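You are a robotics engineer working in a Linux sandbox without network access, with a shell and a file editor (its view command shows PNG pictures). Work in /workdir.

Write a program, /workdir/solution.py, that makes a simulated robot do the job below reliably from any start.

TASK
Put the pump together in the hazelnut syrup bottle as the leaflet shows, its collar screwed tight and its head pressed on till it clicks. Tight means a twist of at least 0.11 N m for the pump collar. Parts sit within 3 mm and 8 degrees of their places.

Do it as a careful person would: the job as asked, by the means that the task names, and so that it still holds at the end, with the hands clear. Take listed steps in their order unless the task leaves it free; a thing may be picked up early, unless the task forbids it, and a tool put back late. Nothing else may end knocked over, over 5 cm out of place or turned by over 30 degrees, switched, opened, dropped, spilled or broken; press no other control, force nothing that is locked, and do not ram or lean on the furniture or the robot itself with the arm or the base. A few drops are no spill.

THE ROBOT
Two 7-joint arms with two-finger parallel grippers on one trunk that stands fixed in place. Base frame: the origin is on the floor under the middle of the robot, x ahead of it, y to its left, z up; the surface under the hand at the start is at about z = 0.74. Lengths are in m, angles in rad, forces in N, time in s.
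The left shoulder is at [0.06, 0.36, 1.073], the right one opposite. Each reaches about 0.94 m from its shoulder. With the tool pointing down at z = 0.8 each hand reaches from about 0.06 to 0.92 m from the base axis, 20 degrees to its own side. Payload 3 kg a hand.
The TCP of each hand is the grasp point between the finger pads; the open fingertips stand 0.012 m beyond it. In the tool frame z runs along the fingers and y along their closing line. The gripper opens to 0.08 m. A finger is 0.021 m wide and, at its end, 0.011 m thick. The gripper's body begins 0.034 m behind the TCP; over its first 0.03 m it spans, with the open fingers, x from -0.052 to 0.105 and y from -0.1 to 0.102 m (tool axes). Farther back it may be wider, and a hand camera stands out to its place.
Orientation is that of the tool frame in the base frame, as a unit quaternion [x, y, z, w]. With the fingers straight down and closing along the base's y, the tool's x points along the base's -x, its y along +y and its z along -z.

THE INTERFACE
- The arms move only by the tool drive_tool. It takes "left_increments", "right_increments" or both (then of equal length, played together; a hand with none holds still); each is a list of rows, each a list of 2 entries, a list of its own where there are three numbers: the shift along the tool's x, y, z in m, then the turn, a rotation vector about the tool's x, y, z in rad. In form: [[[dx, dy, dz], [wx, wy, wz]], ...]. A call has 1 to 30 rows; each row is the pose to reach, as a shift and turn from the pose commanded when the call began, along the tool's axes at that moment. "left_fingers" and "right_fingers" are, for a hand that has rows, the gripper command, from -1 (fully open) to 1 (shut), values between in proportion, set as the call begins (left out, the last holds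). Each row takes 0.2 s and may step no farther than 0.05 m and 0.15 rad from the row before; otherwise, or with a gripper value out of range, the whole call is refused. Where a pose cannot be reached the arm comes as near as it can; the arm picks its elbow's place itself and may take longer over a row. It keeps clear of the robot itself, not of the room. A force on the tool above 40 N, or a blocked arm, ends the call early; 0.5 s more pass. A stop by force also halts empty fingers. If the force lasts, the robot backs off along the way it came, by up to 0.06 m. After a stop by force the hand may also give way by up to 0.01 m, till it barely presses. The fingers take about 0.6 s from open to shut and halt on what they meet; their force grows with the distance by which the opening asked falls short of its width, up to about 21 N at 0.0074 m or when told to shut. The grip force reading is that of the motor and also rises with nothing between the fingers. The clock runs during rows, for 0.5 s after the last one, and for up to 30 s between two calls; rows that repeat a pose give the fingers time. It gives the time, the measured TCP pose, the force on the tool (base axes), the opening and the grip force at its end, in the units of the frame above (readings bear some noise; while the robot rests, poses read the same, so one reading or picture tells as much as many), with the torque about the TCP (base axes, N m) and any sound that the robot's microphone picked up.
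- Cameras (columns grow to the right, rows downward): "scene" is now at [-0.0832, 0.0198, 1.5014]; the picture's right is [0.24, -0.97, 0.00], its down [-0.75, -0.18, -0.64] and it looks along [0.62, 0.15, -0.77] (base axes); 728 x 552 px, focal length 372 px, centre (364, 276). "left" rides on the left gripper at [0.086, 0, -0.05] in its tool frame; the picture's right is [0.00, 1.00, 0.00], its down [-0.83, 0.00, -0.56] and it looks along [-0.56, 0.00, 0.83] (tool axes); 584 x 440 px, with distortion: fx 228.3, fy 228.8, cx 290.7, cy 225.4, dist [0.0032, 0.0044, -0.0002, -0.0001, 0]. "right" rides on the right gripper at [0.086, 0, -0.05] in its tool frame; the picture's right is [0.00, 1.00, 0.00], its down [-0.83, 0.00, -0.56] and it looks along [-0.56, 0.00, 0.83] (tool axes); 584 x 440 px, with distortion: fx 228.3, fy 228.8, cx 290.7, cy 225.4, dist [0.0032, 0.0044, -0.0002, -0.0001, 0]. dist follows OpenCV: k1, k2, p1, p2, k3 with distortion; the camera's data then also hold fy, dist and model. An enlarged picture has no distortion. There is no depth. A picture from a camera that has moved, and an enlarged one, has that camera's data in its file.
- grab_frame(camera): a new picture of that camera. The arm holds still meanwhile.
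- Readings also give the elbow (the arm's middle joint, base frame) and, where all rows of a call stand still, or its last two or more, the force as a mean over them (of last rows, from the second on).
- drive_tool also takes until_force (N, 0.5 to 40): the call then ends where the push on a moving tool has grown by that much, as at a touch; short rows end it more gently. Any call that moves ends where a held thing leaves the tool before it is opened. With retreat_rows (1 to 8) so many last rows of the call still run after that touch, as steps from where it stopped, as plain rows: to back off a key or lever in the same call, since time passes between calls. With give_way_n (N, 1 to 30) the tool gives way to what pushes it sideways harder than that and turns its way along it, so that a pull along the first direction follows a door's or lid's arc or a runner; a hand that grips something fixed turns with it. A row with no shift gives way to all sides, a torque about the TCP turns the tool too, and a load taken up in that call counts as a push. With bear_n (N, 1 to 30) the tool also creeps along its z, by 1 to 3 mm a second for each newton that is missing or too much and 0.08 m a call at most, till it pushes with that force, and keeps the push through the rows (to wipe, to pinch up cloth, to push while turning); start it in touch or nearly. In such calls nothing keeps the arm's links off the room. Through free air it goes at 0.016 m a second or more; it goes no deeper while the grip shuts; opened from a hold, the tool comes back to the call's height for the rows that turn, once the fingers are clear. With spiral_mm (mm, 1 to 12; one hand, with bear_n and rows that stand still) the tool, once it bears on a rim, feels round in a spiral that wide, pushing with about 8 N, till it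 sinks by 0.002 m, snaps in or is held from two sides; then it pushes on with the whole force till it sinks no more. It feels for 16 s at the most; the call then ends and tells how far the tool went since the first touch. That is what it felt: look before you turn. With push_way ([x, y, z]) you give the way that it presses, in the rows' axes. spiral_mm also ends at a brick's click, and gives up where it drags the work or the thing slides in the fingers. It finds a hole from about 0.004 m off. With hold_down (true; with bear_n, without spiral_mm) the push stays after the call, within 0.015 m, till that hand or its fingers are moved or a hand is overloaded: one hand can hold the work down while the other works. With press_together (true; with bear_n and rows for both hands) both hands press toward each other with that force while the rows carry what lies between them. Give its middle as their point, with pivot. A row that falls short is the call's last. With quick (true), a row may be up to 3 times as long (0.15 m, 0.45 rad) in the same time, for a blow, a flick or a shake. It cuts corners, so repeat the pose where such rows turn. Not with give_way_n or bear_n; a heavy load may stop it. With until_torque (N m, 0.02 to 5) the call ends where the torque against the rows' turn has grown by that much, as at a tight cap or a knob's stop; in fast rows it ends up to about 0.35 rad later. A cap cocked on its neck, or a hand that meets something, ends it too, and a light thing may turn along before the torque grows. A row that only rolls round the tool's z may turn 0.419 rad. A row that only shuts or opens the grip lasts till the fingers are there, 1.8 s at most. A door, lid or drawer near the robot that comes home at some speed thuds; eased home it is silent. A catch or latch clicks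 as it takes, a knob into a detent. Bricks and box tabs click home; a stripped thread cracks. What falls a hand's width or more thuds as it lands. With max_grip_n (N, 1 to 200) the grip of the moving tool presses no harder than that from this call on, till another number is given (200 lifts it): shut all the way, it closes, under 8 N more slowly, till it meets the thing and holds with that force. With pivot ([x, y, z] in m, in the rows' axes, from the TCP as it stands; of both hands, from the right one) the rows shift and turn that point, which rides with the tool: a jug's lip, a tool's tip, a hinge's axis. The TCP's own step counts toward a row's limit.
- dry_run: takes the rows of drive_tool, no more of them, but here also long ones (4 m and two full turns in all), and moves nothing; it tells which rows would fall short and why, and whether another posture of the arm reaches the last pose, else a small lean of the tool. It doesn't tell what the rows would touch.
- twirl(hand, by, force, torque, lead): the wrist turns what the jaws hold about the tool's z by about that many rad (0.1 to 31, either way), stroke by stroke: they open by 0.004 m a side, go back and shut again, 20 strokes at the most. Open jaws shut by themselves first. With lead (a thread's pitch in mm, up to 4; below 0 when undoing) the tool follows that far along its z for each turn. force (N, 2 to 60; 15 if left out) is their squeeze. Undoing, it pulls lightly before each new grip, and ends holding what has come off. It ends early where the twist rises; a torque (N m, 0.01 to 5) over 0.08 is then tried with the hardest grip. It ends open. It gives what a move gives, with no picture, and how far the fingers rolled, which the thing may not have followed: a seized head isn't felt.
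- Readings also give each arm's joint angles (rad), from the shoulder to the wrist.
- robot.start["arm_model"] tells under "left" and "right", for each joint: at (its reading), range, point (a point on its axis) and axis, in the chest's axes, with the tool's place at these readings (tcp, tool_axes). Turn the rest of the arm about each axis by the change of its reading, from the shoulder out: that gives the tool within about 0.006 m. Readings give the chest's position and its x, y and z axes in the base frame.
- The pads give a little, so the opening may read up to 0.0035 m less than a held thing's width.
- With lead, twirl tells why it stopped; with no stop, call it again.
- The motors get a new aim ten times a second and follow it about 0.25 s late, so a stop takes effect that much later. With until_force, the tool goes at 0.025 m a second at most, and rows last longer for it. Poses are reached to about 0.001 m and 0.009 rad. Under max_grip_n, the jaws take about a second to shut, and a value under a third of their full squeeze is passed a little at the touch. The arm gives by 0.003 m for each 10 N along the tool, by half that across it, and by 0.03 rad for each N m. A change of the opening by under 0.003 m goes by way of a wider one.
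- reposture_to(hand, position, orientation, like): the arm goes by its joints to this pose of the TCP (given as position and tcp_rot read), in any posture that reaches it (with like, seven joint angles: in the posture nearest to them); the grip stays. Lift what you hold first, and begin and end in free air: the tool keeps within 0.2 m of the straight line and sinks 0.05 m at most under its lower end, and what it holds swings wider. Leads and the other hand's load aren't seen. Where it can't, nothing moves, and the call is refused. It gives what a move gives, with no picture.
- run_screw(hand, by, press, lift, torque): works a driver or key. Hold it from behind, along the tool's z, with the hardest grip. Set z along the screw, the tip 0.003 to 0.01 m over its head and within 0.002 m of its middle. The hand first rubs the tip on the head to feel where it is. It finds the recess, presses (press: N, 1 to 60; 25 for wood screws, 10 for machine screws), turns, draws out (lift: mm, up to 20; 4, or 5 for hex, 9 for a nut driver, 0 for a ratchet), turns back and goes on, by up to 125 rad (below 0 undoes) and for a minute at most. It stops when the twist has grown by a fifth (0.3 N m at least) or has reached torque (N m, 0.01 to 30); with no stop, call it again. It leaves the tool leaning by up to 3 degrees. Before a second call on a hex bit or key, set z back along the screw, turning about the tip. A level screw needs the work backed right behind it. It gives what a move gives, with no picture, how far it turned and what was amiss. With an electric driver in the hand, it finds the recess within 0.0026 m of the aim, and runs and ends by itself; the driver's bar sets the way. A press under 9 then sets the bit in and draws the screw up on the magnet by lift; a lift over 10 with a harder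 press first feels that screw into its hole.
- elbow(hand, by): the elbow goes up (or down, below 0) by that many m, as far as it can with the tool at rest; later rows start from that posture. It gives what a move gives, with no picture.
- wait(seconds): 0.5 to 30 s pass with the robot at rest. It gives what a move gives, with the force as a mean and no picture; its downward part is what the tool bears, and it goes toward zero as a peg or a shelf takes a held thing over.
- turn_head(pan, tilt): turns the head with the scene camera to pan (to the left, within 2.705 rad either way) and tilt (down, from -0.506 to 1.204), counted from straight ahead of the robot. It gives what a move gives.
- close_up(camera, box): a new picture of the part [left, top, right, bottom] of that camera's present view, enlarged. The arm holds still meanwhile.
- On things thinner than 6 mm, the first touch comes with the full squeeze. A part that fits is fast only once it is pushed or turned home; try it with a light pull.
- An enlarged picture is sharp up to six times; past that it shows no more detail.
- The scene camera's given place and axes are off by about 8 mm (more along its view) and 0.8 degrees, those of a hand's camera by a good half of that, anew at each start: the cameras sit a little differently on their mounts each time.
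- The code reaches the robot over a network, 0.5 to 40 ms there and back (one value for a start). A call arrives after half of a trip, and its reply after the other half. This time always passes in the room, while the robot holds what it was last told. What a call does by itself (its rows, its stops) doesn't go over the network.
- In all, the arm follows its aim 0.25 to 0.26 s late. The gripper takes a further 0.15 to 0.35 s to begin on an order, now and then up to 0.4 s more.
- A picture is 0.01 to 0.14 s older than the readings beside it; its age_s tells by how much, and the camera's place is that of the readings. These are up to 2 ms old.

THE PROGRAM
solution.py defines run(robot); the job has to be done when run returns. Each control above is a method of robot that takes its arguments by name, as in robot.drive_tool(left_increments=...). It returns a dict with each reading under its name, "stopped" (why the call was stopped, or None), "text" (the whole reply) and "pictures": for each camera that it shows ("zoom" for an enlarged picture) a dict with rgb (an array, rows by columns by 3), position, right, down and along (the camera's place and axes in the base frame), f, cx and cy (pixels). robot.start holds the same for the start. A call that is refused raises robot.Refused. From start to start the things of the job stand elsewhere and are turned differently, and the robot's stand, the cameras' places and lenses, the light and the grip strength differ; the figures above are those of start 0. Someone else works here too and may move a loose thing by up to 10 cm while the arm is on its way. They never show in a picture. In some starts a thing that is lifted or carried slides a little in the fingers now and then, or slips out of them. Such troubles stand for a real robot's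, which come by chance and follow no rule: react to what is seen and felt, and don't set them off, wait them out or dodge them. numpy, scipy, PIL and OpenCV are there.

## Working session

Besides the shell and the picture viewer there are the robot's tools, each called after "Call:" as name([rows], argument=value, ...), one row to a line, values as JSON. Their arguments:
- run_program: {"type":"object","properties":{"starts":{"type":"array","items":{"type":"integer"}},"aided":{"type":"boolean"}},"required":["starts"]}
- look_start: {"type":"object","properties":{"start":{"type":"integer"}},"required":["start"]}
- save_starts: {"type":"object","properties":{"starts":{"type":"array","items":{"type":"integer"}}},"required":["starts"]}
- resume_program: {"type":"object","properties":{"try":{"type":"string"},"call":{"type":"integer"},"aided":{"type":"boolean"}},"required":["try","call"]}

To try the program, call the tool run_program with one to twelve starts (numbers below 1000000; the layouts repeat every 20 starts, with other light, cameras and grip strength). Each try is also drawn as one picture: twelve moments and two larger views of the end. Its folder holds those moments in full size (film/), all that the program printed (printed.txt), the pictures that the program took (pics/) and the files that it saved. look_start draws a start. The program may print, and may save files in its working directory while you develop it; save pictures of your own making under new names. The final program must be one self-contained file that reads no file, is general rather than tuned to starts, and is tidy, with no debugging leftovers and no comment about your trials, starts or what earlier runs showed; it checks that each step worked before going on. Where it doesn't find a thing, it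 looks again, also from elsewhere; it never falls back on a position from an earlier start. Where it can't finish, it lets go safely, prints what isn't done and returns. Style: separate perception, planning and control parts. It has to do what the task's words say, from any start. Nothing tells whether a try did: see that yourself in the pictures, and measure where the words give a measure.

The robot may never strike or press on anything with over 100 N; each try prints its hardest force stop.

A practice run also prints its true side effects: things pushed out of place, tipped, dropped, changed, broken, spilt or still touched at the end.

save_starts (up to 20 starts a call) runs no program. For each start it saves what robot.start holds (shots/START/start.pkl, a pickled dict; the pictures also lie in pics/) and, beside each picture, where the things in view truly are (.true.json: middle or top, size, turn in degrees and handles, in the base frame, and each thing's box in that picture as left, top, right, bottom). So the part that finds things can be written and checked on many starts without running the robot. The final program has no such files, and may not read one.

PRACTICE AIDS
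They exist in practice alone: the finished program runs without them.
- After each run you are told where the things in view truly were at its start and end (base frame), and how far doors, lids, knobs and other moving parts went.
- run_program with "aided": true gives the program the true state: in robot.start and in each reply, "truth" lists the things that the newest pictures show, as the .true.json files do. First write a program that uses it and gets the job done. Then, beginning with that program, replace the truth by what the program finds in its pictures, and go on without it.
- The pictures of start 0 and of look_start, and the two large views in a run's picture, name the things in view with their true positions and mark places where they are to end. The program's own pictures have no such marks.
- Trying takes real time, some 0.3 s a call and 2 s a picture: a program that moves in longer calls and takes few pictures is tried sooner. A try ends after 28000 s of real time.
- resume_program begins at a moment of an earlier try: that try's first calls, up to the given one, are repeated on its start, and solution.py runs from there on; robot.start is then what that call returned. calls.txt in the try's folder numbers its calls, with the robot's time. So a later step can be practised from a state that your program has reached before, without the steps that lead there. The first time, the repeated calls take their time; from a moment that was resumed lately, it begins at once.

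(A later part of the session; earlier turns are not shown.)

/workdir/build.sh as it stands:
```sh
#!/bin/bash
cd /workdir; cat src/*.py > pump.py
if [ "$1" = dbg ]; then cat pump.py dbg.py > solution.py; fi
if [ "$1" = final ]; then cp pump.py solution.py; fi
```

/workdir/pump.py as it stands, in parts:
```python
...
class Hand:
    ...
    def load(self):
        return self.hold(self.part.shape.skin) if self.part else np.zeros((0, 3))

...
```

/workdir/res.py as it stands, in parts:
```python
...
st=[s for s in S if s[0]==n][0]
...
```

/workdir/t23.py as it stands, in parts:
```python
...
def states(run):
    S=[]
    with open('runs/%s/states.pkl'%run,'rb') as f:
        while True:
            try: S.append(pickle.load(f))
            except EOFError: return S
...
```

```bash
cd /workdir && cat src/40_control.py src/50_scene.py
```

```text
# ======================================================================================
# Control: the hands and their cameras
# ======================================================================================

FAST, GENTLE, CREEP = 0.035, 0.012, 0.003
PAD_SLACK = 0.004
CALIBRATION_BOXES = {0.04: ([100, 265, 332, 440], [252, 265, 484, 440]),
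                     FULL_OPENING: ([60, 265, 292, 440], [292, 265, 524, 440])}


class Hand:
    """One arm with its gripper and camera. It keeps its stance, and the part that it holds with that part's hold."""

    def __init__(self, robot, side, readings):
        self.robot, self.side, self.readings = robot, side, readings
        self.sign = 1 if side == "left" else -1
        chest = Pose(np.array(readings["chest position"]), np.array(readings["chest axes"]).T)
        self.arm = Arm(readings["arm_model"][side], chest)
        self.stance = Stance(np.zeros(3)).matching(self.tool)
        self.lookout = Stance(np.array([0.35, 0.17 * self.sign, 1.09]))
        self.rest = Stance(np.array([0.36, 0.55 * self.sign, 1.15]))
        self.ready_joints = self.joints
        self.part = self.hold = None
        self.lens = robot.start["pictures"][side]
        self.mount = self.stated_mount = self.tool.inverse() @ stated_pose(self.lens)

    def read(self, name):
        return np.array(self.readings[f"{self.side}_{name}"], float)

    @property
    def tool(self):
        return Pose(self.read("position"), Rotation.from_quat(self.read("tcp_rot")).as_matrix())

    @property
    def joints(self):
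        return self.read("joint angles")

    @property
    def width(self):
        return float(self.read("width"))

    @property
    def foot(self):
        return self.tool(self.hold.p)

    @property
    def load(self):
        return self.hold(self.part.shape.skin) if self.part else np.zeros((0, 3))

    def spare_turn(self, way):
        """How far the wrist of the hand pointing down can still turn counterclockwise (1) or clockwise (-1)."""
        way *= self.sign
        return way * (self.arm.limits[6, int(way > 0)] - self.joints[6]) - 0.3

    def drive(self, rows, opening=None, near=None, **options):
        """Plays rows of shift and turn; tells whether the call ran to its end."""
        options[f"{self.side}_increments"] = [[list(map(float, half)) for half in row] for row in rows]
        if opening is not None:
            options[f"{self.side}_fingers"] = 1 - 2 * min(opening, FULL_OPENING) / FULL_OPENING
        self.readings.update(self.robot.drive_tool(**options))
        tool = self.tool
        nearest = min(near or [self.stance], key=lambda s: length(s.p - tool.p) + length(s.tool.R - tool.R))
        self.stance = nearest.matching(tool)
        return not self.readings["stopped"]

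    def stay(self, rows=1, **options):
        return self.drive(np.zeros((rows, 2, 3)), **options)

    def move(self, *corners, step=FAST, **options):
        """Goes straight from corner to corner; tells whether it was not stopped on the way."""
        way = []
        for corner in corners:
            leg = (way[-1] if way else self.stance).towards(corner, step, 0.12)
            way += way[-1:] * (len(leg) > 1) + leg
        askew = turn_of(self.stance.tool.R.T @ self.tool.R)
        count = int(length(askew) / 0.03) * (length(askew) > 0.03)
        if count:
            self.drive([((0, 0, 0), -askew * (k + 1) / count) for k in range(min(count, 30))])
        for first in range(0, len(way), 22):
            tool, batch = self.tool, way[first:first + 22]
            rows = [(tool.local(stance.p), turn_of(tool.R.T @ stance.tool.R)) for stance in batch]
            if not self.drive(rows, near=batch, **options):
                return False
        return True

    def go(self, *corners, step=FAST, **options):
        """A move through free air, which has to arrive."""
        if not self.move(*corners, step=step, **options):
            raise Setback(f"the {self.side} hand was stopped: {self.readings['stopped']}")
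        if length(self.tool.p - corners[-1].p) > 0.008:
            raise Setback(f"the {self.side} hand fell short")

    def settle(self, goal):
        """Goes to the goal and corrects what is left of the arm's error."""
        for _ in range(4):
            self.go(goal, step=GENTLE)
            if length(self.tool.p - goal.p) < 0.4 * MM:
                break

    def way_to(self, goal, room, opening, start=None, joints=None, load=None):
        """The corners of a free way to the goal and the joints there, or None."""
        start, joints = start or self.stance, self.joints if joints is None else joints
        for extra in (0, 0.08):
            corners = room.route(start, goal, self.load if load is None else load, extra)
            end = self.arm.follow(joints, [start] + corners, room, opening)
            if end is not None:
                return corners, end
        return None

    def can_reach(self, goal, room, opening, load=None):
        """Whether there is a free way to the goal from the ready posture."""
        return self.way_to(goal, room, opening, self.lookout, self.ready_joints, load) is not None

    def travel(self, goal, room, then=None):
        """Goes over the loose things to the goal, in a posture that also lets it go on to the grasp, if one is given.

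        Where there is no direct way, it goes by way of the ready posture.
        """
        for last in (False, True):
            way = self.way_to(goal, room, self.width)
            if way and (then is None or self.arm.follow(way[1], [goal, then.stance], room, then.opening) is not None):
                return self.go(*way[0])
            if not last:
                self.straighten(room)
        raise Setback(f"the {self.side} hand has no way to its goal")

    def straighten(self, room):
        """Rises and takes the ready posture at the lookout."""
        self.move(room.route(self.stance, self.lookout, self.load, 0.13)[0])
        orientation = Rotation.from_matrix(self.lookout.tool.R).as_quat()
        try:
            self.readings.update(self.robot.reposture_to(hand=self.side, position=self.lookout.p.tolist(),
                                                         orientation=orientation.tolist(), like=self.ready_joints.tolist()))
        except self.robot.Refused as refusal:
            raise Setback(f"the {self.side} arm cannot take its ready posture: {refusal}")
        self.stance = self.lookout.matching(self.tool)

    def set_opening(self, opening):
        """Opens or shuts the fingers and waits till they rest."""
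        self.stay(opening=opening)
        for _ in range(3):
            before = self.width
            self.stay()
            if abs(self.width - before) < 0.3 * MM:
                break

    def grip(self, width, slack=PAD_SLACK):
        """Shuts the fingers; tells whether something that wide, or narrower by up to the slack, is between them."""
        self.set_opening(0)
        return -slack < self.width - width < 0.003

    def still_holds(self):
        self.stay(3)
        return self.width > 0.003

    def let_go(self, spare=0.014):
        self.part = self.hold = None
        self.set_opening(self.width + spare)

    def bear(self, push, rows=8):
        """Changes to pushing with that force along the tool, giving way to whatever pushes back sideways."""
        self.stay(rows, bear_n=push, give_way_n=1)

    def roll(self, angle, step, **options):
        """Turns about the tool's own axis, clockwise from above; gives how far it came, and whether all the way."""
        count = int(np.clip(abs(angle) / step + 1e-6, 1, 30))
        step, start = math.copysign(step, angle), self.stance
        way = [start._replace(yaw=start.yaw - step * k) for k in range(count + 1)]
        arrived = self.drive([((0, 0, 0), (0, 0, step * k)) for k in range(1, count + 1)], near=way, **options)
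        return start.yaw - self.stance.yaw, arrived

    def view(self, picture, whole=None):
        tool = stated_pose(picture) @ self.stated_mount.inverse()
        return View(picture, tool, self.mount, self.width + (MM if self.part else 0), whole)

    def whole_view(self):
        return self.view(self.robot.grab_frame(camera=self.side)["pictures"][self.side])

    def close_view(self, points, margin, whole=None):
        """An enlarged picture of the points, with so much room round them."""
        lens = View(self.lens, self.tool, self.mount, self.width)
        pixels = np.clip(lens.project(points), 0, lens.size)
        needed = np.ptp(pixels, axis=0) + 2 * margin * lens.scale(np.mean(points, 0))
        half = lens.size / 2 * np.clip((needed / lens.size).max(), 1 / 6, 0.95)
        centre = np.clip((pixels.min(0) + pixels.max(0)) / 2, half, lens.size - half)
        box = np.rint(np.r_[centre - half, centre + half]).astype(int).tolist()
        return self.view(self.robot.close_up(camera=self.side, box=box)["pictures"]["zoom"], whole)

    def calibrate(self):
        """Finds the camera's true mount from the own fingers; tells whether that worked."""
        shots = []
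        for opening, boxes in CALIBRATION_BOXES.items():
            self.set_opening(opening)
            shots += [(self.robot.close_up(camera=self.side, box=box)["pictures"]["zoom"], opening) for box in boxes]
        whole = self.robot.grab_frame(camera=self.side)["pictures"][self.side]
        mount, _ = refine_mount([(whole, FULL_OPENING)], rough_mount(whole, self.mount, FULL_OPENING), (5, 4))
        mount, share = refine_mount(shots, mount, (6, 4, 4))
        if share > 0.55:
            self.mount = mount
        return share > 0.55


# ======================================================================================
# The scene: what is known of the things, kept up to date through the hands' cameras
# ======================================================================================

SURE = {BOTTLE: 0.45, BARREL: 0.4, SPRING: 0.38, PLUNGER: 0.7, COLLAR: 0.5, HEAD: 0.5}
SEARCH_ORDER = (LEAFLET, STAND, BOTTLE, BARREL, HEAD, COLLAR, PLUNGER, SPRING)


class Scene:
    """The poses of the things that stand about, and of the parts that are in the bottle."""

    def __init__(self):
        self.poses = {}
        self.fitted = []

    def room(self, wary=True, without=None):
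        return Room({thing: pose for thing, pose in self.poses.items() if thing is not without}, wary)

    def screens(self, thing, hand=None):
        """What may hide the thing: the other things, and the part in that hand."""
        known = {other: pose for other, pose in self.poses.items() if other is not SPRING or other not in self.fitted}
        return screens_of(known, thing) + ([(hand.part.shape, hand.tool @ hand.hold)] if hand and hand.part else [])

    def put_bottle(self, pose):
        """Notes the bottle's pose; what is in it goes along."""
        shift = (pose.p - self.poses.get(BOTTLE, pose).p) * [1, 1, 0]
        self.poses[BOTTLE] = Pose(np.r_[pose.p[:2], TABLE])
        for part in self.fitted:
            self.poses[part] = Pose(self.poses[part].p + shift, self.poses[part].R)

    def seat_of(self, part):
        return self.poses[BOTTLE].p + part.seat * UP

    @property
    def tip(self):
        """The thing whose top the next part goes onto or into."""
        return PLUNGER if PLUNGER in self.fitted else BARREL if BARREL in self.fitted else BOTTLE

    @property
    def mouth(self):
        return self.poses[self.tip].on_axis(self.tip.shape.height)

    def survey(self, hands, things):
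        """Checks or finds the things from where the hands are; gives those that were not found."""
        wholes, missing = [hand.whole_view() for hand in hands], []
        for thing in (thing for thing in SEARCH_ORDER if thing in things):
            if thing in self.poses and self._still_there(hands, thing):
                continue
            known = {other: pose for other, pose in self.poses.items()
                     if other is not thing and (thing is not BOTTLE or other not in self.fitted)}
            pose = self._spot(hands, wholes, thing, known)
            if pose is None:
                missing.append(thing)
                if thing is not BOTTLE:
                    self.poses.pop(thing, None)
            elif thing is BOTTLE:
                self.put_bottle(pose)
            else:
                self.poses[thing] = pose
        return missing

    def _still_there(self, hands, thing):
        if thing is LEAFLET:
            return True
        pose = self.poses[thing]
        for hand in hands:
            view = hand.close_view(pose(thing.shape.skin), 0.02)
            match = track(view, thing, pose, self.screens(thing, hand), 4 * MM)
            if match.visible > 0.5 and match.support > (0.45 if thing is SPRING else 0.55):
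                return length(match.pose.p - pose.p) < 0.005
        return False

    def _spot(self, hands, wholes, thing, known):
        if thing in (LEAFLET, STAND):
            score, pose = max(seeds(thing, wholes, known, 1), default=(0, None), key=lambda seed: seed[0])
            if score < 0.55:
                return None
            if thing is LEAFLET:
                return Pose(pose((0.01, 0, 0)), pose.R)
            matches = [track(hand.close_view(pose(thing.shape.skin), 0.02), thing, pose, [], 8 * MM) for hand in hands]
            return max(matches, key=lambda match: match.support * match.visible).pose
        best = (0.0, None)
        for first, view, point in self._leads(hands, wholes, thing, known):
            size = thing.shape.height / 2 + 0.05
            others = [hand.close_view([point], size, whole) for hand, whole in zip(hands, wholes) if hand is not first]
            best = max(best, identify([view] + others, thing, point, known), key=lambda verdict: verdict[0])
            if best[0] > SURE[thing]:
                break
        return best[1] if best[0] > 0.65 * SURE[thing] else None

    @staticmethod
    def _leads(hands, wholes, thing, known):
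        """Yields places worth a close look, each with the hand that saw it and that hand's enlarged picture."""
        size = thing.shape.height / 2 + 0.05
        if thing is BOTTLE or thing is BARREL and STAND in known:
            feet = ([pose.p for _, pose in seeds(thing, wholes, known, 2)] if thing is BOTTLE
                    else [known[STAND].p + STAND_HEIGHT * UP])
            for foot, (hand, whole) in itertools.product(feet, zip(hands, wholes)):
                yield hand, hand.close_view([foot + thing.shape.height / 2 * UP], size, whole), foot + thing.shape.middle
        if thing is BOTTLE:
            return
        leads = [(score, pose.p + 0.014 * UP, hand, whole) for hand, whole in zip(hands, wholes)
                 for score, pose in seeds(thing, [whole], known, 8 if thing is SPRING else 3) if score > 0.25]
        examined = []
        for _, point, hand, whole in sorted(leads, key=lambda lead: -lead[0]):
            if any(other is hand and view.contains(view.project(point + lattice([-0.02, 0.02], [-0.02, 0.02], 0))).all()
                   for other, view in examined):
                continue
            view = hand.close_view([point], size, whole)
            examined.append((hand, view))
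            for score, pose in seeds(thing, [view], known, 2 if thing is SPRING else 1):
                if score > (0.5 if thing is SPRING else 0.3):
                    yield hand, view, pose.p + 0.014 * UP

    def check_bottle_roughly(self, hand):
        """Makes sure that the bottle shows nowhere but where it is known to be."""
        known = {thing: self.poses[thing] for thing in (LEAFLET, BOTTLE)}
        for score, pose in seeds(BOTTLE, [hand.whole_view()], known, 2):
            if score > 0.6 and 0.03 < length(pose.p - self.poses[BOTTLE].p) < 0.12:
                raise Setback("the bottle has been moved")

    def check_stand(self, hand):
        pose = self.poses[STAND]
        match = track(hand.close_view(pose(STAND.shape.skin), 0.01), STAND, pose, self.screens(STAND, hand), 4 * MM)
        if match.visible > 0.4 and match.support > 0.6:
            self.poses[STAND] = match.pose

    def check_part(self, hand, part, reach):
        """Measures a loose part anew from close by."""
        pose = self.poses[part]
        view = hand.close_view(pose(part.shape.skin), reach + 0.008)
        slack = leeway(2, 0.2, 2 if part is BARREL and not is_lying(pose) else 0.5, 10)
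        starts = [pose] + [other for other in supported(view, part, pose, self.poses) if abs(other.p[2] - pose.p[2]) > 0.006]
        matches = [track(view, part, start, self.screens(part), reach, slack) for start in starts]
        match = max(matches, key=lambda match: match.support + 0.03 * (match is matches[0]))
        if match.visible < 0.25:
            return pose
        if match.support < 0.3:
            raise Setback(f"the {part.name} is not where it was")
        self.poses[part] = match.pose
        return match.pose

    def check_bottle(self, hand, reach=6 * MM):
        pose = self.poses[BOTTLE]
        view = hand.close_view(pose(BOTTLE.shape.skin), reach + 0.005)
        match = track(view, BOTTLE, pose, self.screens(BOTTLE, hand), reach, leeway(2, 0.1, 0.1, 5))
        if match.visible > 0.25:
            if match.support < 0.3:
                raise Setback("the bottle is not where it was")
            self.put_bottle(match.pose)
        return view

    def check_label(self, hand):
        """Measures the heading of the label's middle; None where no edge of it shows."""
        view = self.check_bottle(hand, 3 * MM)
        return label_heading(view, self.poses[BOTTLE])

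    def check_mouth(self, hand):
        """Measures the bottle and then the top of what is in it."""
        self.check_bottle(hand)
        if self.tip is BOTTLE:
            return
        view = hand.close_view([self.mouth, self.mouth - (0.05 if COLLAR in self.fitted else 0.02) * UP], 0.018)
        for part in [COLLAR] * (COLLAR in self.fitted) + [self.tip]:
            slack = leeway(1.5, 0.2, 2 if part is PLUNGER else 0.5, 5)
            match = track(view, part, self.poses[part], self.screens(part, hand), 3 * MM, slack)
            if match.visible > 0.5 and match.support < 0.3:
                raise Setback(f"the {part.name} does not show in the bottle")
            if match.visible > 0.2 and match.support > 0.35:
                self.poses[part] = match.pose

    def check_hold(self, hand):
        """Measures how the hand holds its part; tells whether that shows in the fingers."""
        view = hand.close_view(hand.tool(hand.load), 0.014)
        view.tool, view.camera = Pose(np.zeros(3)), hand.mount
        match = find_hold(view, hand.part, hand.hold)
        if match.support > 0.25:
            hand.hold = match.pose
        return match.support > 0.25

    def check_spring(self, hand):
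        """Tells whether coils show in the barrel, which the camera has to look down into."""
        view = hand.close_view([self.mouth], 0.02)
        match = track(view, BARREL, self.poses[BARREL], self.screens(BARREL), 2 * MM)
        disc = lattice(span(6 * MM, 0.3 * MM), span(6 * MM, 0.3 * MM), BARREL.shape.height)
        pixels = view.project(match.pose(disc[np.hypot(disc[:, 0], disc[:, 1]) < 6 * MM]))
        share = sample(fine_detail(view, 0.5 * MM * view.scale(self.mouth)), pixels).mean()
        print("   coils", share)
        return match.support > 0.3 and share > 0.35

    def check_seat(self, hand, part, rises, spouts=(0,)):
        """Measures a part in the bottle, at one of the rises over its seat; gives its pose, or None."""
        self.check_bottle(hand)
        seat = np.r_[self.poses[COLLAR if part is HEAD else BOTTLE].p[:2], TABLE + part.seat]
        poses = [Pose(seat, about_z(spout)) for spout in spouts]
        points = np.vstack([pose(part.shape.skin) + rise * UP for pose in poses for rise in (rises[0], rises[-1])])
        view, screens = hand.close_view(points[points[:, 2] > TABLE + 0.13], 0.012), self.screens(part)
        changes = lattice(span(4 * MM, MM), span(4 * MM, MM), rises, 0, 0, 0)
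        if part is HEAD:
            changes[:, 3:] = np.cross(UP, changes[:, :3]) / SWAY_RADIUS
        matches = [track(view, part, start, screens, 1.6 * MM, leeway(0.7, 2, 3, 10), span(2 * MM, MM))
                   for _, start in scan(view, part.shape, poses, changes, 0.8 * MM, 3, screens=screens)]
        match = max(matches, key=lambda match: match.support, default=Match(poses[0], 0.0, 0.0))
        return match.pose if match.support > 0.42 and (part is not BARREL or shows_bore(view, match.pose)) else None
```

```bash
cd /workdir && ls runs | grep '^031'; cut -c1-220 runs/031_start73/printed.txt | head -60; head -c 1500 runs/031_start73/calls.txt
```

```text
031_start63
031_start68
031_start70
031_start73
031_start75
031_start79
will drop {np.str_('plunger'): 0.35297158066657214, np.str_('barrel'): 0.4270088522683898, np.str_('collar'): 0.43339484449291976}
    [25] track drying stand su 0.92 vi 1.00 moved [-0.03  3.97  0.39] err [-0.9 -0.2  6.4] tilt 0.6/0 true [0.489, 0.016, 0.773]
    [26] track drying stand su 0.90 vi 1.00 moved [ 0.18  2.63 -0.77] err [-1.5 -1.   6.4] tilt 0.7/0 true [0.489, 0.016, 0.773]
    [28] identify bottle near [375. -15.] credit 0.72 err [-0.5 -0.1  0.6] tilt 0.2/0 true [0.375, -0.004, 0.812] yaw -174.0 collar 
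    [30] identify barrel near [484.97  93.97] credit 0.59 err [-1.2 -2.2  0.6] tilt 1.2/0 true [0.486, 0.094, 0.825]
    [32] identify head near [620. -15.] credit 0.71 err [ 0.9 -0.4 -0.6] tilt 0.4/0 true [0.637, 0.001, 0.753] dyaw -1.5
    [34] identify collar near [410. 175.] credit 0.87 err [-0.2  0.   0.6] tilt 0.3/0 true [0.417, 0.184, 0.756]
    [36] identify plunger near [ 395. -170.] credit 0.96 err [-0.7 -0.2  0. ] tilt 0.2/0 true [0.397, -0.172, 0.767]
    [39] identify spring near [ 455. -190.] credit 0.44 err [ 0.5 -0.3 -0. ] tilt 0.1/0 true [0.447, -0.188, 0.758]
Done: find the things
  <state 39>
  [39 t=16 real=103] grasp ['barrel', 'left', '']
     -> left p [485.88  92.99 902.71] yaw 0 lean 0 open 37 margin 1
    [45] track barrel su 0.71 vi 0.84 moved [ 0.1   2.92 -0.03] err [-1.  -0.4  0.6] tilt 0.9/0 true [0.486, 0.094, 0.825]
    [48] track barrel su 0.70 vi 0.84 moved [-0.24  0.21 -0.03] err [-1.1 -0.3  0.5] tilt 1.0/0 true [0.486, 0.094, 0.825]
  [59 t=60 real=134] insert ['left']
      [61] ['heard: thud, thud']
Could not put in the barrel yet: PRACTICE DROP barrel
  <state 65>
  [65 t=67 real=140] recover []
    [77] track drying stand su 0.92 vi 1.00 moved [-0.37  0.05  0.  ] err [-1.2 -0.2  6.3] tilt 0.7/0 true [0.489, 0.016, 0.773]
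    [78] track bottle su 0.82 vi 1.00 moved [ 0.41 -0.04 -0.05] err [-0.2 -0.3  0.7] tilt 0.1/0 true [0.375, -0.004, 0.812] yaw -174.0 collar 
    [80] identify barrel near [484.97  93.97] credit 0.03 err [114.7 -15.7  75.5] tilt 0.1/86 true [0.358, 0.102, 0.75]
    [82] identify barrel near [484.97  93.97] credit 0.02 err [124.2 -30.7  75.5] tilt 0.9/86 true [0.358, 0.102, 0.75]
    [84] identify barrel near [295. 105.] credit 0.51 err [-1.4 -0.4 -0.5] tilt 86.5/86 true [0.358, 0.102, 0.75]
    [85] track head su 0.81 vi 1.00 moved [-0.46  0.21 -0.1 ] err [ 0.6 -0.3 -0.8] tilt 0.6/0 true [0.637, 0.001, 0.753] dyaw -1.7
    [86] track collar su 0.88 vi 1.00 moved [-0.35  0.04 -0.03] err [-0.6  0.1  0.6] tilt 0.3/0 true [0.417, 0.184, 0.756]
    [87] track plunger su 0.91 vi 1.00 moved [ 0.87 -0.47  0.02] err [ 0.2 -0.6  0.1] tilt 0.1/0 true [0.397, -0.172, 0.767]
    [88] track spring su 0.52 vi 1.00 moved [-0.66  0.64  0.01] err [-0.2  0.3  0. ] tilt 0.2/0 true [0.447, -0.188, 0.758]
  <state 88>
  [88 t=79 real=183] grasp ['barrel', 'left', '']
     -> left p [304.55 105.87 755.14] yaw -185 lean -10 open 37 margin 1
    [95] track barrel su 0.73 vi 1.00 moved [ 1.02 -1.91 -0.44] err [ 0.2  2.2 -0.6] tilt 86.2/86 true [0.358, 0.102, 0.75]
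    [98] track barrel su 0.77 vi 0.95 moved [-0.87  0.14 -1.83] err [ 0.9  2.1 -1. ] tilt 85.1/86 true [0.358, 0.102, 0.75]
Could not put in the barrel yet: the fingers did not close on the barrel
  <state 110>
  [110 t=119 real=217] recover []
    [120] track drying stand su 0.92 vi 1.00 moved [-0.36  0.29  0.1 ] err [-1.1 -0.   6.3] tilt 0.7/0 true [0.489, 0.016, 0.773]
    [121] track bottle su 0.79 vi 1.00 moved [ 0.61  0.3  -0.11] err [-0.1  0.1  0.6] tilt 0.0/0 true [0.375, -0.004, 0.812] yaw -174.0 collar 
    [122] track barrel su 0.68 vi 1.00 moved [ 2.26 -4.99 -0.78] err [ 0.4  0.1 -1.2] tilt 84.7/86 true [0.359, 0.097, 0.75]
    [124] identify barrel near [484.97  93.97] credit 0.02 err [109.3   8.6  75.5] tilt 0.2/86 true [0.359, 0.097, 0.75]
    [126] identify barrel near [484.97  93.97] credit 0.02 err [123.3 -25.4  75.5] tilt 0.9/86 true [0.359, 0.097, 0.75]
    [128] identify barrel near [300. 100.] credit 0.48 err [0.6 0.3 0.1] tilt 87.3/86 true [0.359, 0.097, 0.75]
    [129] track head su 0.78 vi 1.00 moved [-0.44  0.61 -0.1 ] err [ 0.6  0.1 -0.8] tilt 0.6/0 true [0.637, 0.001, 0.753] dyaw -1.8
    [130] track collar su 0.88 vi 1.00 moved [-0.24  0.2  -0.05] err [-0.5  0.2  0.6] tilt 0.4/0 true [0.417, 0.184, 0.756]
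    [131] track plunger su 0.90 vi 1.00 moved [1.05 0.04 0.01] err [ 0.3 -0.1  0. ] tilt 0.1/0 true [0.397, -0.172, 0.767]
    [132] track spring su 0.53 vi 1.00 moved [ 0.53 -1.24 -0.01] err [ 1.  -1.4 -0. ] tilt 0.3/0 true [0.447, -0.188, 0.758]
  <state 132>
  [132 t=136 real=267] grasp ['barrel', 'left', '']
     -> right p [306.43 103.98 756.37] yaw 173 lean -20 open 37 margin 1
    [139] track barrel su 0.69 vi 1.00 moved [ 0.88  0.18 -0.41] err [-1.4  0.3 -0. ] tilt 87.1/86 true [0.359, 0.097, 0.75]
    [142] track barrel su 0.68 vi 1.00 moved [-0.86  0.46 -2.3 ] err [-0.6 -0.  -0.7] tilt 85.8/86 true [0.359, 0.097, 0.75]
Could not put in the barrel yet: the fingers did not close on the barrel
  <state 154>
  [154 t=177 real=302] recover []
    [164] track drying stand su 0.92 vi 1.00 moved [ 0.09 -0.16 -0.13] err [-0.8 -0.4  6.3] tilt 0.5/0 true [0.489, 0.016, 0.773]
    [165] track bottle su 0.81 vi 1.00 moved [ 0.59 -0.16 -0.06] err [-0.  -0.4  0.7] tilt 0.1/0 true [0.375, -0.004, 0.812] yaw -174.0 collar 
    [166] track barrel su 0.67 vi 1.00 moved [-0.33 -1.14 -0.93] err [ 0.4 -0.6 -0. ] tilt 85.3/86 true [0.359, 0.097, 0.749]
    [167] track head su 0.82 vi 1.00 moved [-0.23  0.08 -0.1 ] err [ 0.8 -0.4 -0.8] tilt 0.7/0 true [0.637, 0.001, 0.753] dyaw -1.8
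    [168] track collar su 0.91 vi 1.00 moved [-0.28 -0.09 -0.04] err [-0.5 -0.1  0.6] tilt 0.3/0 true [0.417, 0.184, 0.756]
1 2.0 s drive_tool
2 4.7 s drive_tool
3 6.0 s drive_tool
4 6.7 s drive_tool
5 6.7 s close_up
6 6.7 s close_up
7 7.8 s drive_tool
8 8.6 s drive_tool
9 8.6 s close_up
10 8.6 s close_up
11 8.6 s grab_frame
12 10.4 s drive_tool
13 11.1 s drive_tool
14 11.1 s close_up
15 11.1 s close_up
16 12.3 s drive_tool
17 13.0 s drive_tool
18 13.0 s close_up
19 13.0 s close_up
20 13.0 s grab_frame
21 14.8 s drive_tool
22 15.9 s drive_tool
23 15.9 s grab_frame
24 16.0 s grab_frame
25 16.8 s close_up
26 17.4 s close_up
27 18.2 s close_up
28 18.3 s close_up
29 18.7 s close_up
30 18.8 s close_up
31 20.5 s close_up
32 20.6 s close_up
33 24.8 s close_up
34 24.9 s close_up
35 26.6 s close_up
36 26.7 s close_up
37 27.9 s close_up
38 28.1 s close_up
39 28.2 s close_up
40 42.8 s drive_tool
41 45.4 s drive_tool
42 45.4 s grab_frame
43 47.2 s drive_tool
44 47.9 s drive_tool
45 47.9 s close_up
46 48.9 s drive_tool
47 49.8 s drive_tool
48 49.8 s close_up
49 50.7 s drive_tool
50 51.4 s drive_tool
51 52.1 s drive_tool
52 52.8 s drive_tool
53 53.5 s drive_tool
54 54.2 s drive_tool
55 55.8 s drive_tool
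56 56.9 s drive_tool
57 58.0 s drive_tool
58 58.7 s drive_tool
59 60.4 s drive_tool
60 61.8 s drive_tool
61 63.0 s drive_tool
62 64.1 s drive_tool
63 64.8 s drive_tool
64 66.1 s drive_tool
65 66.8 s drive_tool
66 67.9 s drive_tool
67 68.8 s drive_tool
68 69.5 s drive_tool
69 70.2 s drive_tool
70 70.9 s drive_tool
71 73.1 s drive_tool
72 74.6 s drive_tool
73 75.3 s drive_tool
74 78.7 s drive_tool
75 78.7 s grab_f
```

```bash
cd /workdir && cut -c1-220 runs/031_start68/printed.txt | head -60; cat dbg.py | head -150; cat drop.py
```

```text
will drop {np.str_('head'): 0.28123337469834864, np.str_('barrel'): 0.40455086821588426, np.str_('collar'): 0.747442117438763}
    [25] track drying stand su 0.82 vi 1.00 moved [0.7  2.92 0.53] err [-1.   0.2  6.3] tilt 0.5/0 true [0.577, 0.075, 0.773]
    [26] track drying stand su 0.91 vi 1.00 moved [ 1.32  1.87 -0.6 ] err [-1.1 -0.2  6.4] tilt 0.5/0 true [0.577, 0.075, 0.773]
    [28] identify bottle near [ 540. -110.] credit 0.67 err [-0.8  0.2  0.7] tilt 0.7/0 true [0.531, -0.113, 0.812] yaw -32.0 collar 
    [30] identify barrel near [586.32 151.87] credit 0.61 err [-2.5 -2.1  0.6] tilt 1.4/0 true [0.588, 0.153, 0.825]
    [32] identify head near [430. 150.] credit 0.72 err [ 0.   0.9 -0.4] tilt 0.2/0 true [0.422, 0.142, 0.753] dyaw -0.6
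    [34] identify collar near [385. 250.] credit 0.78 err [-0.8  1.   0.5] tilt 0.4/0 true [0.398, 0.248, 0.756]
    [36] identify plunger near [410.  70.] credit 0.96 err [-0.3  0.6  0. ] tilt 0.2/0 true [0.41, 0.067, 0.767]
    [41] identify spring near [525. -25.] credit 0.04 err [-100.8 -257.1   -0. ] tilt 0.4/0 true [0.624, 0.231, 0.758]
    [47] identify spring near [615. 220.] credit 0.50 err [ 1.3  2.1 -0. ] tilt 0.1/0 true [0.624, 0.231, 0.758]
Done: find the things
  <state 47>
  [47 t=16 real=132] grasp ['barrel', 'left', '']
     -> left p [587.01 152.03 902.75] yaw 0 lean 0 open 37 margin 1
    [53] track barrel su 0.80 vi 0.84 moved [ 0.71  2.95 -0.02] err [-1.6 -0.3  0.6] tilt 1.2/0 true [0.588, 0.153, 0.825]
    [56] track barrel su 0.78 vi 0.84 moved [ 0.39 -0.05 -0.03] err [-1.5 -0.4  0.5] tilt 1.0/0 true [0.588, 0.153, 0.825]
  [67 t=70 real=161] insert ['left']
      [69] ['heard: thud, thud']
Could not put in the barrel yet: PRACTICE DROP barrel
  <state 73>
  [73 t=78 real=168] recover []
    [85] track drying stand su 0.81 vi 1.00 moved [-0.11  0.39  0.32] err [-1.2  0.   6.4] tilt 0.1/0 true [0.577, 0.075, 0.773]
    [86] track bottle su 0.83 vi 1.00 moved [0.02 1.78 0.07] err [-0.8  0.9  0.8] tilt 0.9/0 true [0.531, -0.113, 0.812] yaw -32.0 collar 
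    [88] identify barrel near [586.32 151.87] credit 0.16 err [205.9 113.8 -13.4] tilt 86.6/91 true [0.558, 0.014, 0.763]
    [90] identify barrel near [586.32 151.87] credit 0.07 err [ 13.  118.5  62.5] tilt 0.3/91 true [0.558, 0.014, 0.763]
    [92] identify barrel near [865. 130.] credit 0.27 err [252.6 108.9 -13.3] tilt 86.8/91 true [0.558, 0.014, 0.763]
    [94] identify barrel near [560. -50.] credit 0.21 err [  5.2 -14.6 -13.5] tilt 86.4/91 true [0.558, 0.014, 0.763]
    [96] identify barrel near [560. -35.] credit 0.40 err [-2.7  1.8 -1.3] tilt 86.6/91 true [0.558, 0.014, 0.763]
    [98] identify barrel near [640. 200.] credit 0.09 err [ 26.9 137.7  -1.2] tilt 86.9/91 true [0.558, 0.014, 0.763]
    [99] track head su 0.75 vi 1.00 moved [-0.11 -0.8  -0.09] err [-0.   0.  -0.5] tilt 0.3/0 true [0.422, 0.142, 0.753] dyaw -0.3
    [100] track collar su 0.83 vi 1.00 moved [ 0.02 -0.72 -0.03] err [-0.8  0.3  0.5] tilt 0.3/0 true [0.398, 0.248, 0.756]
    [101] track plunger su 0.93 vi 1.00 moved [ 0.07 -0.78  0.02] err [-0.2 -0.3  0. ] tilt 0.2/0 true [0.41, 0.067, 0.767]
    [102] track spring su 0.57 vi 1.00 moved [-2.   -2.13 -0.01] err [-0.8 -0.  -0. ] tilt 0.5/0 true [0.624, 0.231, 0.758]
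  <state 102>
  [102 t=90 real=231] grasp ['barrel', 'left', '']
Could not put in the barrel yet: no hand can grip the barrel where it is
  <state 102>
  [102 t=90 real=237] recover []
    [109] track drying stand su 0.85 vi 0.95 moved [-0.17  0.34  0.32] err [-1.2 -0.   6.4] tilt 0.1/0 true [0.577, 0.075, 0.773]
    [110] track bottle su 0.71 vi 1.00 moved [ 1.5   0.14 -0.09] err [ 0.  -0.1  0.7] tilt 0.2/0 true [0.531, -0.113, 0.812] yaw -32.0 collar 
    [111] track barrel su 0.40 vi 1.00 moved [ 0.24 -0.31 -0.26] err [-2.5  1.5 -1.4] tilt 86.5/91 true [0.558, 0.014, 0.763]
    [112] track barrel su 0.46 vi 1.00 moved [ 0.39 -2.4   0.39] err [-2.9 -0.5 -1.2] tilt 86.8/91 true [0.558, 0.014, 0.763]
    [114] identify barrel near [586.32 151.87] credit 0.17 err [205.  115.5 -13.3] tilt 86.7/91 true [0.558, 0.014, 0.763]
    [116] identify barrel near [586.32 151.87] credit 0.06 err [ 25.4 126.9  62.5] tilt 0.6/91 true [0.558, 0.014, 0.763]
    [118] identify barrel near [860. 125.] credit 0.27 err [248.1 111.2 -13.5] tilt 86.4/91 true [0.558, 0.014, 0.763]
    [120] identify barrel near [560. -50.] credit 0.20 err [  3.8 -10.3 -13.6] tilt 86.2/91 true [0.558, 0.014, 0.763]
    [122] identify barrel near [560. -35.] credit 0.39 err [-2.8  1.8 -1.1] tilt 87.0/91 true [0.558, 0.014, 0.763]
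    [124] identify barrel near [560. 170.] credit 0.14 err [-14.  106.2  -1.3] tilt 86.7/91 true [0.558, 0.014, 0.763]
    [126] identify barrel near [640. 200.] credit 0.10 err [ 51.1 133.2 -13.2] tilt 86.9/91 true [0.558, 0.014, 0.763]
    [127] track head su 0.75 vi 1.00 moved [-0.26 -0.89 -0.09] err [-0.2 -0.1 -0.5] tilt 0.3/0 true [0.422, 0.142, 0.753] dyaw -0.3
    [128] track collar su 0.84 vi 1.00 moved [-0.11 -0.78 -0.03] err [-0.9  0.2  0.5] tilt 0.3/0 true [0.398, 0.248, 0.756]
    [129] track plunger su 0.93 vi 1.00 moved [-0.11 -0.89  0.02] err [-0.4 -0.4  0. ] tilt 0.2/0 true [0.41, 0.067, 0.767]
    [130] track spring su 0.54 vi 1.00 moved [-2.09 -1.98  0.01] err [-0.8  0.1  0. ] tilt 0.0/0 true [0.624, 0.231, 0.758]
  <state 130>
  [130 t=115 real=304] grasp ['barrel', 'left', '']
Could not put in the barrel yet: no hand can grip the barrel where it is
  <state 130>
  [130 t=115 real=308] recover []
    [137] track drying stand su 0.85 vi 0.95 moved [-0.05  0.81  0.36] err [-1.1  0.4  6.4] tilt 0.1/0 true [0.577, 0.075, 0.773]
    [138] track bottle su 0.74 vi 1.00 moved [ 1.63  0.51 -0.07] err [0.1 0.3 0.7] tilt 0.2/0 true [0.531, -0.113, 0.812] yaw -32.0 collar 


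# ---------------- development hooks (not part of the final program) ----------------
import time as _time
np.set_printoptions(precision=2, suppress=True, linewidth=200)
_T = {}; _N = [0]; _t0 = _time.time(); _job = [None]
_NAMES = {BOTTLE: 'hazelnut syrup bottle', STAND: 'drying stand', BARREL: 'pump barrel', SPRING: 'pump spring', PLUNGER: 'pump plunger', COLLAR: 'pump collar', HEAD: 'pump head'}
class _Spy:
    def __init__(s, robot): s._r = robot; s.start = robot.start; s.Refused = robot.Refused; s.n = 0; s.t = 0
    def __getattr__(s, k):
        f = getattr(s._r, k)
        def g(**a):
            r = f(**a); s.n += 1; s.t = r.get('time_s', getattr(s, 't', 0))
            for t in r.get('truth') or []: _T[t['name']] = dict(t, n=s.n)
            h = [l for l in r['text'].split('\n') if 'heard' in l]
            if k == 'reposture_to': print('      [%d] reposture' % s.n, r.get('left_joint angles'), r.get('right_joint angles'))
            if h: print('      [%d]' % s.n, h)
            if r.get('stopped'): print('      [%d] stopped:' % s.n, r['stopped'][:90])
            return r
        return g
def _err(thing, pose):
    t = _T.get(_NAMES.get(thing))
    if not t or t['n'] < _job[0].spy.n - 1: return 'at %s' % (pose.p * 1000).round(1)
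    lo, hi = thing.shape.skin.min(0), thing.shape.skin.max(0)
    c = pose((lo + hi) / 2)
    if thing is HEAD: c = pose((0.0195, 0, 0.0127))
    w = _job[0].worker; e = about_z(-w.stance.yaw) @ (c - t['centre']) * 1000
    extra = ' dyaw %.1f' % (wrap(heading(pose.R[:, 0]) - t['yaw'] * DEG + math.pi / 2) / DEG) if thing is HEAD else ''
    if thing is BOTTLE: extra = ' yaw %s collar %s' % (t['yaw'], [_T[k][f] for k in ('pump collar',) if k in _T for f in ('centre', 'yaw')] if COLLAR in _job[0].scene.fitted else '')
    return 'err %s tilt %.1f/%s true %s%s' % (e.round(1), pose.tilt / DEG, t['tilt'], t['centre'], extra)
def _save(view, items, tag):
    im = cv2.resize(view.rgb, None, fx=1.5, fy=1.5, interpolation=cv2.INTER_CUBIC)
    for shape, pose, screens in items:
        for u, v in (view.project(outline(view, shape, pose, 0.8 * MM, screens)[0]) + 0.5) * 1.5 - 0.5:
            if abs(u) < 1e4 and abs(v) < 1e4: cv2.circle(im, (int(round(u)), int(round(v))), 1, (255, 255, 0), -1)
    cv2.imwrite('dbg_%04d_%s.jpg' % (_job[0].spy.n, tag), im[::-1, ::-1, ::-1], [1, 80])
_track, _find_hold, _identify = track, find_hold, identify
_quiet = [False]
import pickle as _pickle
def _keep(kind, view, *args):
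    v = {k: getattr(view, k) for k in ('size', 'focal', 'centre', 'distortion', 'opening')}
    v.update(rgb=cv2.imencode('.png', view.rgb)[1], tool=tuple(view.tool), camera=tuple(view.camera))
    with open('looks.pkl', 'ab') as f: _pickle.dump((kind, _job[0].spy.n, v, args, {k: t for k, t in _T.items() if t['n'] >= _job[0].spy.n - 1}), f)
_SHAPES = {t.shape: t.name for t in SEARCH_ORDER}
def track(view, thing, pose, screens, reach, *a, **k):
    m = _track(view, thing, pose, screens, reach, *a, **k)
    if not _quiet[0]:
        print('    [%d] track %s su %.2f vi %.2f moved %s %s' % (_job[0].spy.n, thing.name, m.support, m.visible, (m.pose.p - pose.p) * 1000, _err(thing, m.pose)))
        _save(view, [(thing.shape, m.pose, screens)], thing.name.split()[-1])
        _keep('track', view, thing.name, tuple(pose), [(_SHAPES[s], tuple(p)) for s, p in screens], reach, a, k)
    return m
def find_hold(view, part, hold):
    m = _find_hold(view, part, hold); hand = [h for h in _job[0].hands if h.part][0]
    print('    [%d] hold %s su %.2f vi %.2f moved %s pitch %.1f w %.1f %s' % (_job[0].spy.n, part.name, m.support, m.visible, (m.pose.p - hold.p) * 1000, wrap(upright_lean(m.pose) - upright_lean(hold)) / DEG, hand.width * 1000, _err(part, hand.tool @ m.pose)))
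    _save(view, [(part.shape, m.pose, [])], 'hold'); _keep('hold', view, part.name, tuple(hold), tuple(hand.tool))
    return m
def identify(views, thing, point, known):
    _quiet[0] = True; c, p = _identify(views, thing, point, known); _quiet[0] = False
    print('    [%d] identify %s near %s credit %.2f %s' % (_job[0].spy.n, thing.name, point[:2] * 1000, c, _err(thing, p) if p else ''))
    return c, p
def _wrap(name, show=None, cls=Job):
    f = getattr(cls, name)
    def g(self, *a, **k):
        spy = _job[0].spy
        print('  [%d t=%.0f real=%.0f] %s %s' % (spy.n, getattr(spy, 't', 0), _time.time() - _t0, name, [getattr(x, 'name', getattr(x, 'side', '')) for x in a]))
        r = f(self, *a, **k)
        if show: print('     ->', show(r))
        return r
    setattr(cls, name, g)
_wrap('grasp', lambda r: '%s p %s yaw %.0f lean %.0f open %.0f margin %.0f' % (r[0].side, r[1].stance.p * 1000, r[1].stance.yaw / DEG, r[1].stance.lean / DEG, r[1].opening * 1000, (r[1].margin or -1) * 1000), Planner)
for _n in ('insert', 'hand_over', 'set_down', 'recover', 'confirm_seat', 'screw_down', 'find_label', 'adjust_head', 'finish'): _wrap(_n)
_THINGS = {t.name: t for t in SEARCH_ORDER}
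_STATE = None
def _dump(job):
    T = lambda p: None if p is None else tuple(p)
    st = dict(poses={t.name: tuple(p) for t, p in job.scene.poses.items()}, fitted=[t.name for t in job.scene.fitted], worker=job.worker.side,
              released=job.released and job.released.name, clicked=job.clicked, spout=job.spout, left=len(job.steps),
              start={k: v for k, v in job.spy.start.items() if k not in ('pictures', 'truth', 'text')},
              lens={h.side: dict(h.lens, rgb=h.lens['rgb'].shape) for h in job.hands},
              hands=[dict(stance=tuple(h.stance), mount=tuple(h.mount), stated_mount=tuple(h.stated_mount), ready_joints=h.ready_joints, part=h.part and h.part.name, hold=T(h.hold)) for h in job.hands],
              readings={k: v for k, v in job.hands[0].readings.items() if k not in ('pictures', 'truth')})
    with open('states.pkl', 'ab') as f: _pickle.dump((job.spy.n, st), f)
def _load(spy, n, st):
    P = lambda p: None if p is None else Pose(*p)
    spy.n = n; spy.start = dict(st['start'], pictures={k: dict(v, rgb=np.zeros(v['rgb'], np.uint8)) for k, v in st['lens'].items()})
    job = Job(spy); job.scene.poses = {_THINGS[k]: Pose(*p) for k, p in st['poses'].items()}; job.scene.fitted = [_THINGS[k] for k in st['fitted']]
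    job.worker = job.hands[st['worker'] == 'right']; job.released = _THINGS.get(st['released']); job.clicked = st['clicked']; job.spout = st['spout']
    job.steps = job.steps[-st['left']:]; job.hands[0].readings.update(st['readings'])
    for h, d in zip(job.hands, st['hands']):
        h.stance = Stance(*d['stance']); h.mount = P(d['mount']); h.stated_mount = P(d['stated_mount']); h.ready_joints = d['ready_joints']; h.part = _THINGS.get(d['part']); h.hold = P(d['hold'])
    return job
def _stateful(name):
    f = getattr(Job, name)
    def g(self, *a, **k):
        _dump(self); print('  <state %d>' % self.spy.n); return f(self, *a, **k)
    setattr(Job, name, g)
for _n in ('install', 'screw_down', 'line_up_head', 'recover'): _stateful(_n)
def run(robot):
    import traceback
    spy = _Spy(robot); job = _job[0] = _load(spy, *_STATE) if _STATE else Job(spy); job.spy = spy
    try:
        if _STATE and _RECOVER: job.recover(False)
        job.carry_out()
    except Exception:
        print(traceback.format_exc())
    job.finish()
    print('.' + ' ' * 2600 + '.')

# ---- practice only: let chosen parts fall once while they are carried ----
_DROP = None
_travel = Hand.travel
def _dropping(self, goal, room, then=None):
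    global _DROP
    if _DROP is None:
        rng = np.random.default_rng(int(self.lens['rgb'].sum()) % 100000)
        _DROP = {n: rng.uniform(0.15, 0.8) for n in rng.choice(_CHOICE, _COUNT, replace=False)}
        print('will drop', _DROP)
    if self.part and self.part.name in _DROP:
        share = _DROP.pop(self.part.name)
        way = self.way_to(goal, room, self.width)
        if way:
            a, b = way[0][:2]
            rows = a.towards(b, 0.02, 0.1); k = int(share * len(rows))
            self.go(a, rows[max(k - 4, 0)])
            self.move(rows[k], step=0.02, opening=self.width + 0.02)
            self.set_opening(self.width + 0.02); self.set_opening(0)
            raise Setback('PRACTICE DROP ' + self.part.name)
    return _travel(self, goal, room, then)
Hand.travel = _dropping
```

```bash
cd /workdir && sed -n 95,112p runs/031_start73/calls.txt; ls runs/031_start73 | head -50; cat res.py; python3 - <<'E'
import pickle
f=open('runs/031_start73/states.pkl','rb')
import numpy as np
while True:
    try: n,st=pickle.load(f)
    except EOFError: break
    r=st['readings']; print(n, r['left_width'], r['right_width'], r['left_position'], r['right_position'], r.get('stopped'))
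E
```

```text
95 101.3 s close_up
96 102.3 s drive_tool
97 108.4 s drive_tool
98 108.4 s close_up
99 109.4 s drive_tool
100 110.1 s drive_tool
101 110.8 s drive_tool
102 111.5 s drive_tool
103 112.2 s drive_tool
104 113.0 s drive_tool
105 114.5 s drive_tool
106 115.6 s drive_tool
107 116.7 s drive_tool
108 117.4 s drive_tool
109 118.5 s drive_tool
110 119.2 s drive_tool
111 122.8 s drive_tool
112 123.5 s drive_tool
calls.txt
dbg_0025_stand.jpg
dbg_0026_stand.jpg
dbg_0045_barrel.jpg
dbg_0048_barrel.jpg
dbg_0077_stand.jpg
dbg_0078_bottle.jpg
dbg_0085_head.jpg
dbg_0086_collar.jpg
dbg_0087_plunger.jpg
dbg_0088_spring.jpg
dbg_0095_barrel.jpg
dbg_0098_barrel.jpg
dbg_0120_stand.jpg
dbg_0121_bottle.jpg
dbg_0122_barrel.jpg
dbg_0129_head.jpg
dbg_0130_collar.jpg
dbg_0131_plunger.jpg
dbg_0132_spring.jpg
dbg_0139_barrel.jpg
dbg_0142_barrel.jpg
dbg_0164_stand.jpg
dbg_0165_bottle.jpg
dbg_0166_barrel.jpg
dbg_0167_head.jpg
dbg_0168_collar.jpg
dbg_0169_plunger.jpg
dbg_0170_spring.jpg
dbg_0176_barrel.jpg
dbg_0179_barrel.jpg
dbg_0200_stand.jpg
dbg_0201_bottle.jpg
dbg_0202_barrel.jpg
dbg_0203_head.jpg
dbg_0204_collar.jpg
dbg_0205_plunger.jpg
dbg_0206_spring.jpg
dbg_0212_barrel.jpg
dbg_0215_barrel.jpg
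dbg_0236_stand.jpg
dbg_0237_bottle.jpg
dbg_0238_barrel.jpg
dbg_0239_head.jpg
dbg_0240_collar.jpg
dbg_0241_plunger.jpg
dbg_0242_spring.jpg
dbg_0249_barrel.jpg
dbg_0252_barrel.jpg
dbg_0274_stand.jpg
import sys,pickle,base64,subprocess
run,n=sys.argv[1],int(sys.argv[2]); S=[]
with open('runs/%s/states.pkl'%run,'rb') as f:
    while True:
        try: S.append(pickle.load(f))
        except EOFError: break
st=[s for s in S if s[0]==n][0]
subprocess.run(['./build.sh','dbg'])
open('solution.py','a').write('\nimport base64\n_STATE=_pickle.loads(base64.b64decode(%r))\n_RECOVER=%r\n'%(base64.b64encode(pickle.dumps(st)),len(sys.argv)>3))
39 0.0801 0.0799 [0.3499, 0.169, 1.091] [0.35, -0.1701, 1.0905] None
65 0.0003 0.0799 [0.4291, 0.0453, 1.0729] [0.3589, -0.5495, 1.1492] None
88 0.0797 0.0799 [0.3518, 0.1693, 1.0903] [0.348, -0.1708, 1.0922] None
110 0.0371 0.0799 [0.305, 0.1045, 0.7552] [0.3623, -0.5474, 1.1465] None
132 0.0796 0.0799 [0.3493, 0.17, 1.0909] [0.3497, -0.1724, 1.0883] None
154 0.0796 0.0375 [0.3619, 0.5507, 1.1493] [0.3053, 0.1034, 0.7568] None
170 0.0796 0.0801 [0.3493, 0.1687, 1.0895] [0.3493, -0.1708, 1.091] None
191 0.0796 0.0365 [0.3592, 0.5509, 1.1502] [0.3031, 0.1029, 0.755] None
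206 0.0796 0.08 [0.3518, 0.1701, 1.0894] [0.3484, -0.1704, 1.0908] None
227 0.0366 0.08 [0.3043, 0.1029, 0.7551] [0.3612, -0.5477, 1.1501] None
242 0.0797 0.08 [0.3522, 0.169, 1.0899] [0.3483, -0.1713, 1.0908] None
264 0.0797 0.0363 [0.3591, 0.549, 1.1485] [0.3058, 0.1024, 0.7555] None
280 0.0797 0.0798 [0.3479, 0.1687, 1.0912] [0.35, -0.1707, 1.0909] None
```

```bash
cd /workdir && cat > solution.py <<'E'
def run(robot):
    s=robot.start
    print({k:s[k] for k in s if k.startswith('left_')})
    r=robot.grab_frame(camera='left')
    r=robot.close_up(camera='left',box=[180,250,410,423])
E
```

```text
(no output)
```

Call:
resume_program(try="031_start73", call=108, aided=true)

```text
start 73: the program ran to its end; ended at 117 s after 2 calls; force stops 0; side effects: none; picture: runs/032_start73/film.png
truly, at the start (base frame, m): hazelnut syrup bottle middle [0.375, -0.004, 0.812], turned -174.0 degrees; pump barrel middle [0.486, 0.094, 0.825], turned -88.0 degrees; pump spring middle [0.447, -0.188, 0.758], turned -150.0 degrees; pump plunger middle [0.397, -0.172, 0.767], turned -48.0 degrees; pump collar middle [0.417, 0.184, 0.756], turned 16.0 degrees; pump head middle [0.637, 0.001, 0.753], turned 134.0 degrees; drying stand middle [0.489, 0.016, 0.773], turned -88.0 degrees; worn burr middle [0.41, 0.46, 0.752], turned -70.0 degrees; scrap tray middle [0.56, 0.46, 0.754], turned -90.0 degrees; pump leaflet middle [0.787, 0.012, 0.873], turned -90.0 degrees
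truly, at the end (base frame, m): hazelnut syrup bottle middle [0.375, -0.004, 0.812], turned -174.0 degrees; pump barrel middle [0.36, 0.07, 0.75], turned 89.0 degrees; pump spring middle [0.447, -0.188, 0.758], turned -150.0 degrees; pump plunger middle [0.397, -0.172, 0.767], turned -48.0 degrees; pump collar middle [0.417, 0.184, 0.756], turned 16.0 degrees; pump head middle [0.637, 0.001, 0.753], turned 134.0 degrees; drying stand middle [0.489, 0.016, 0.773], turned -88.0 degrees; worn burr middle [0.41, 0.46, 0.752], turned -70.0 degrees; blue espresso cup middle [0.39, -0.69, 0.771], turned -85.0 degrees; green espresso cup middle [0.505, -0.685, 0.771], turned -110.0 degrees; scrap tray middle [0.56, 0.46, 0.754], turned -90.0 degrees
{'left_position': [0.3046, 0.1037, 0.7752], 'left_tcp_rot': [0.995, -0.041, 0.088, 0.0], 'left_ft_force': [0.9, 0.4, 0.0], 'left_mean force': [-0.04, 0.12, -0.07], 'left_ft_torque': [0.01, -0.03, -0.01], 'left_width': 0.0, 'left_gripper_force': 31.7, 'left_joint angles': [0.946, 0.298, -0.314, 2.709, -1.414, 0.01, -1.159], 'left_elbow': [0.1795, 0.2362, 1.3546]}
```

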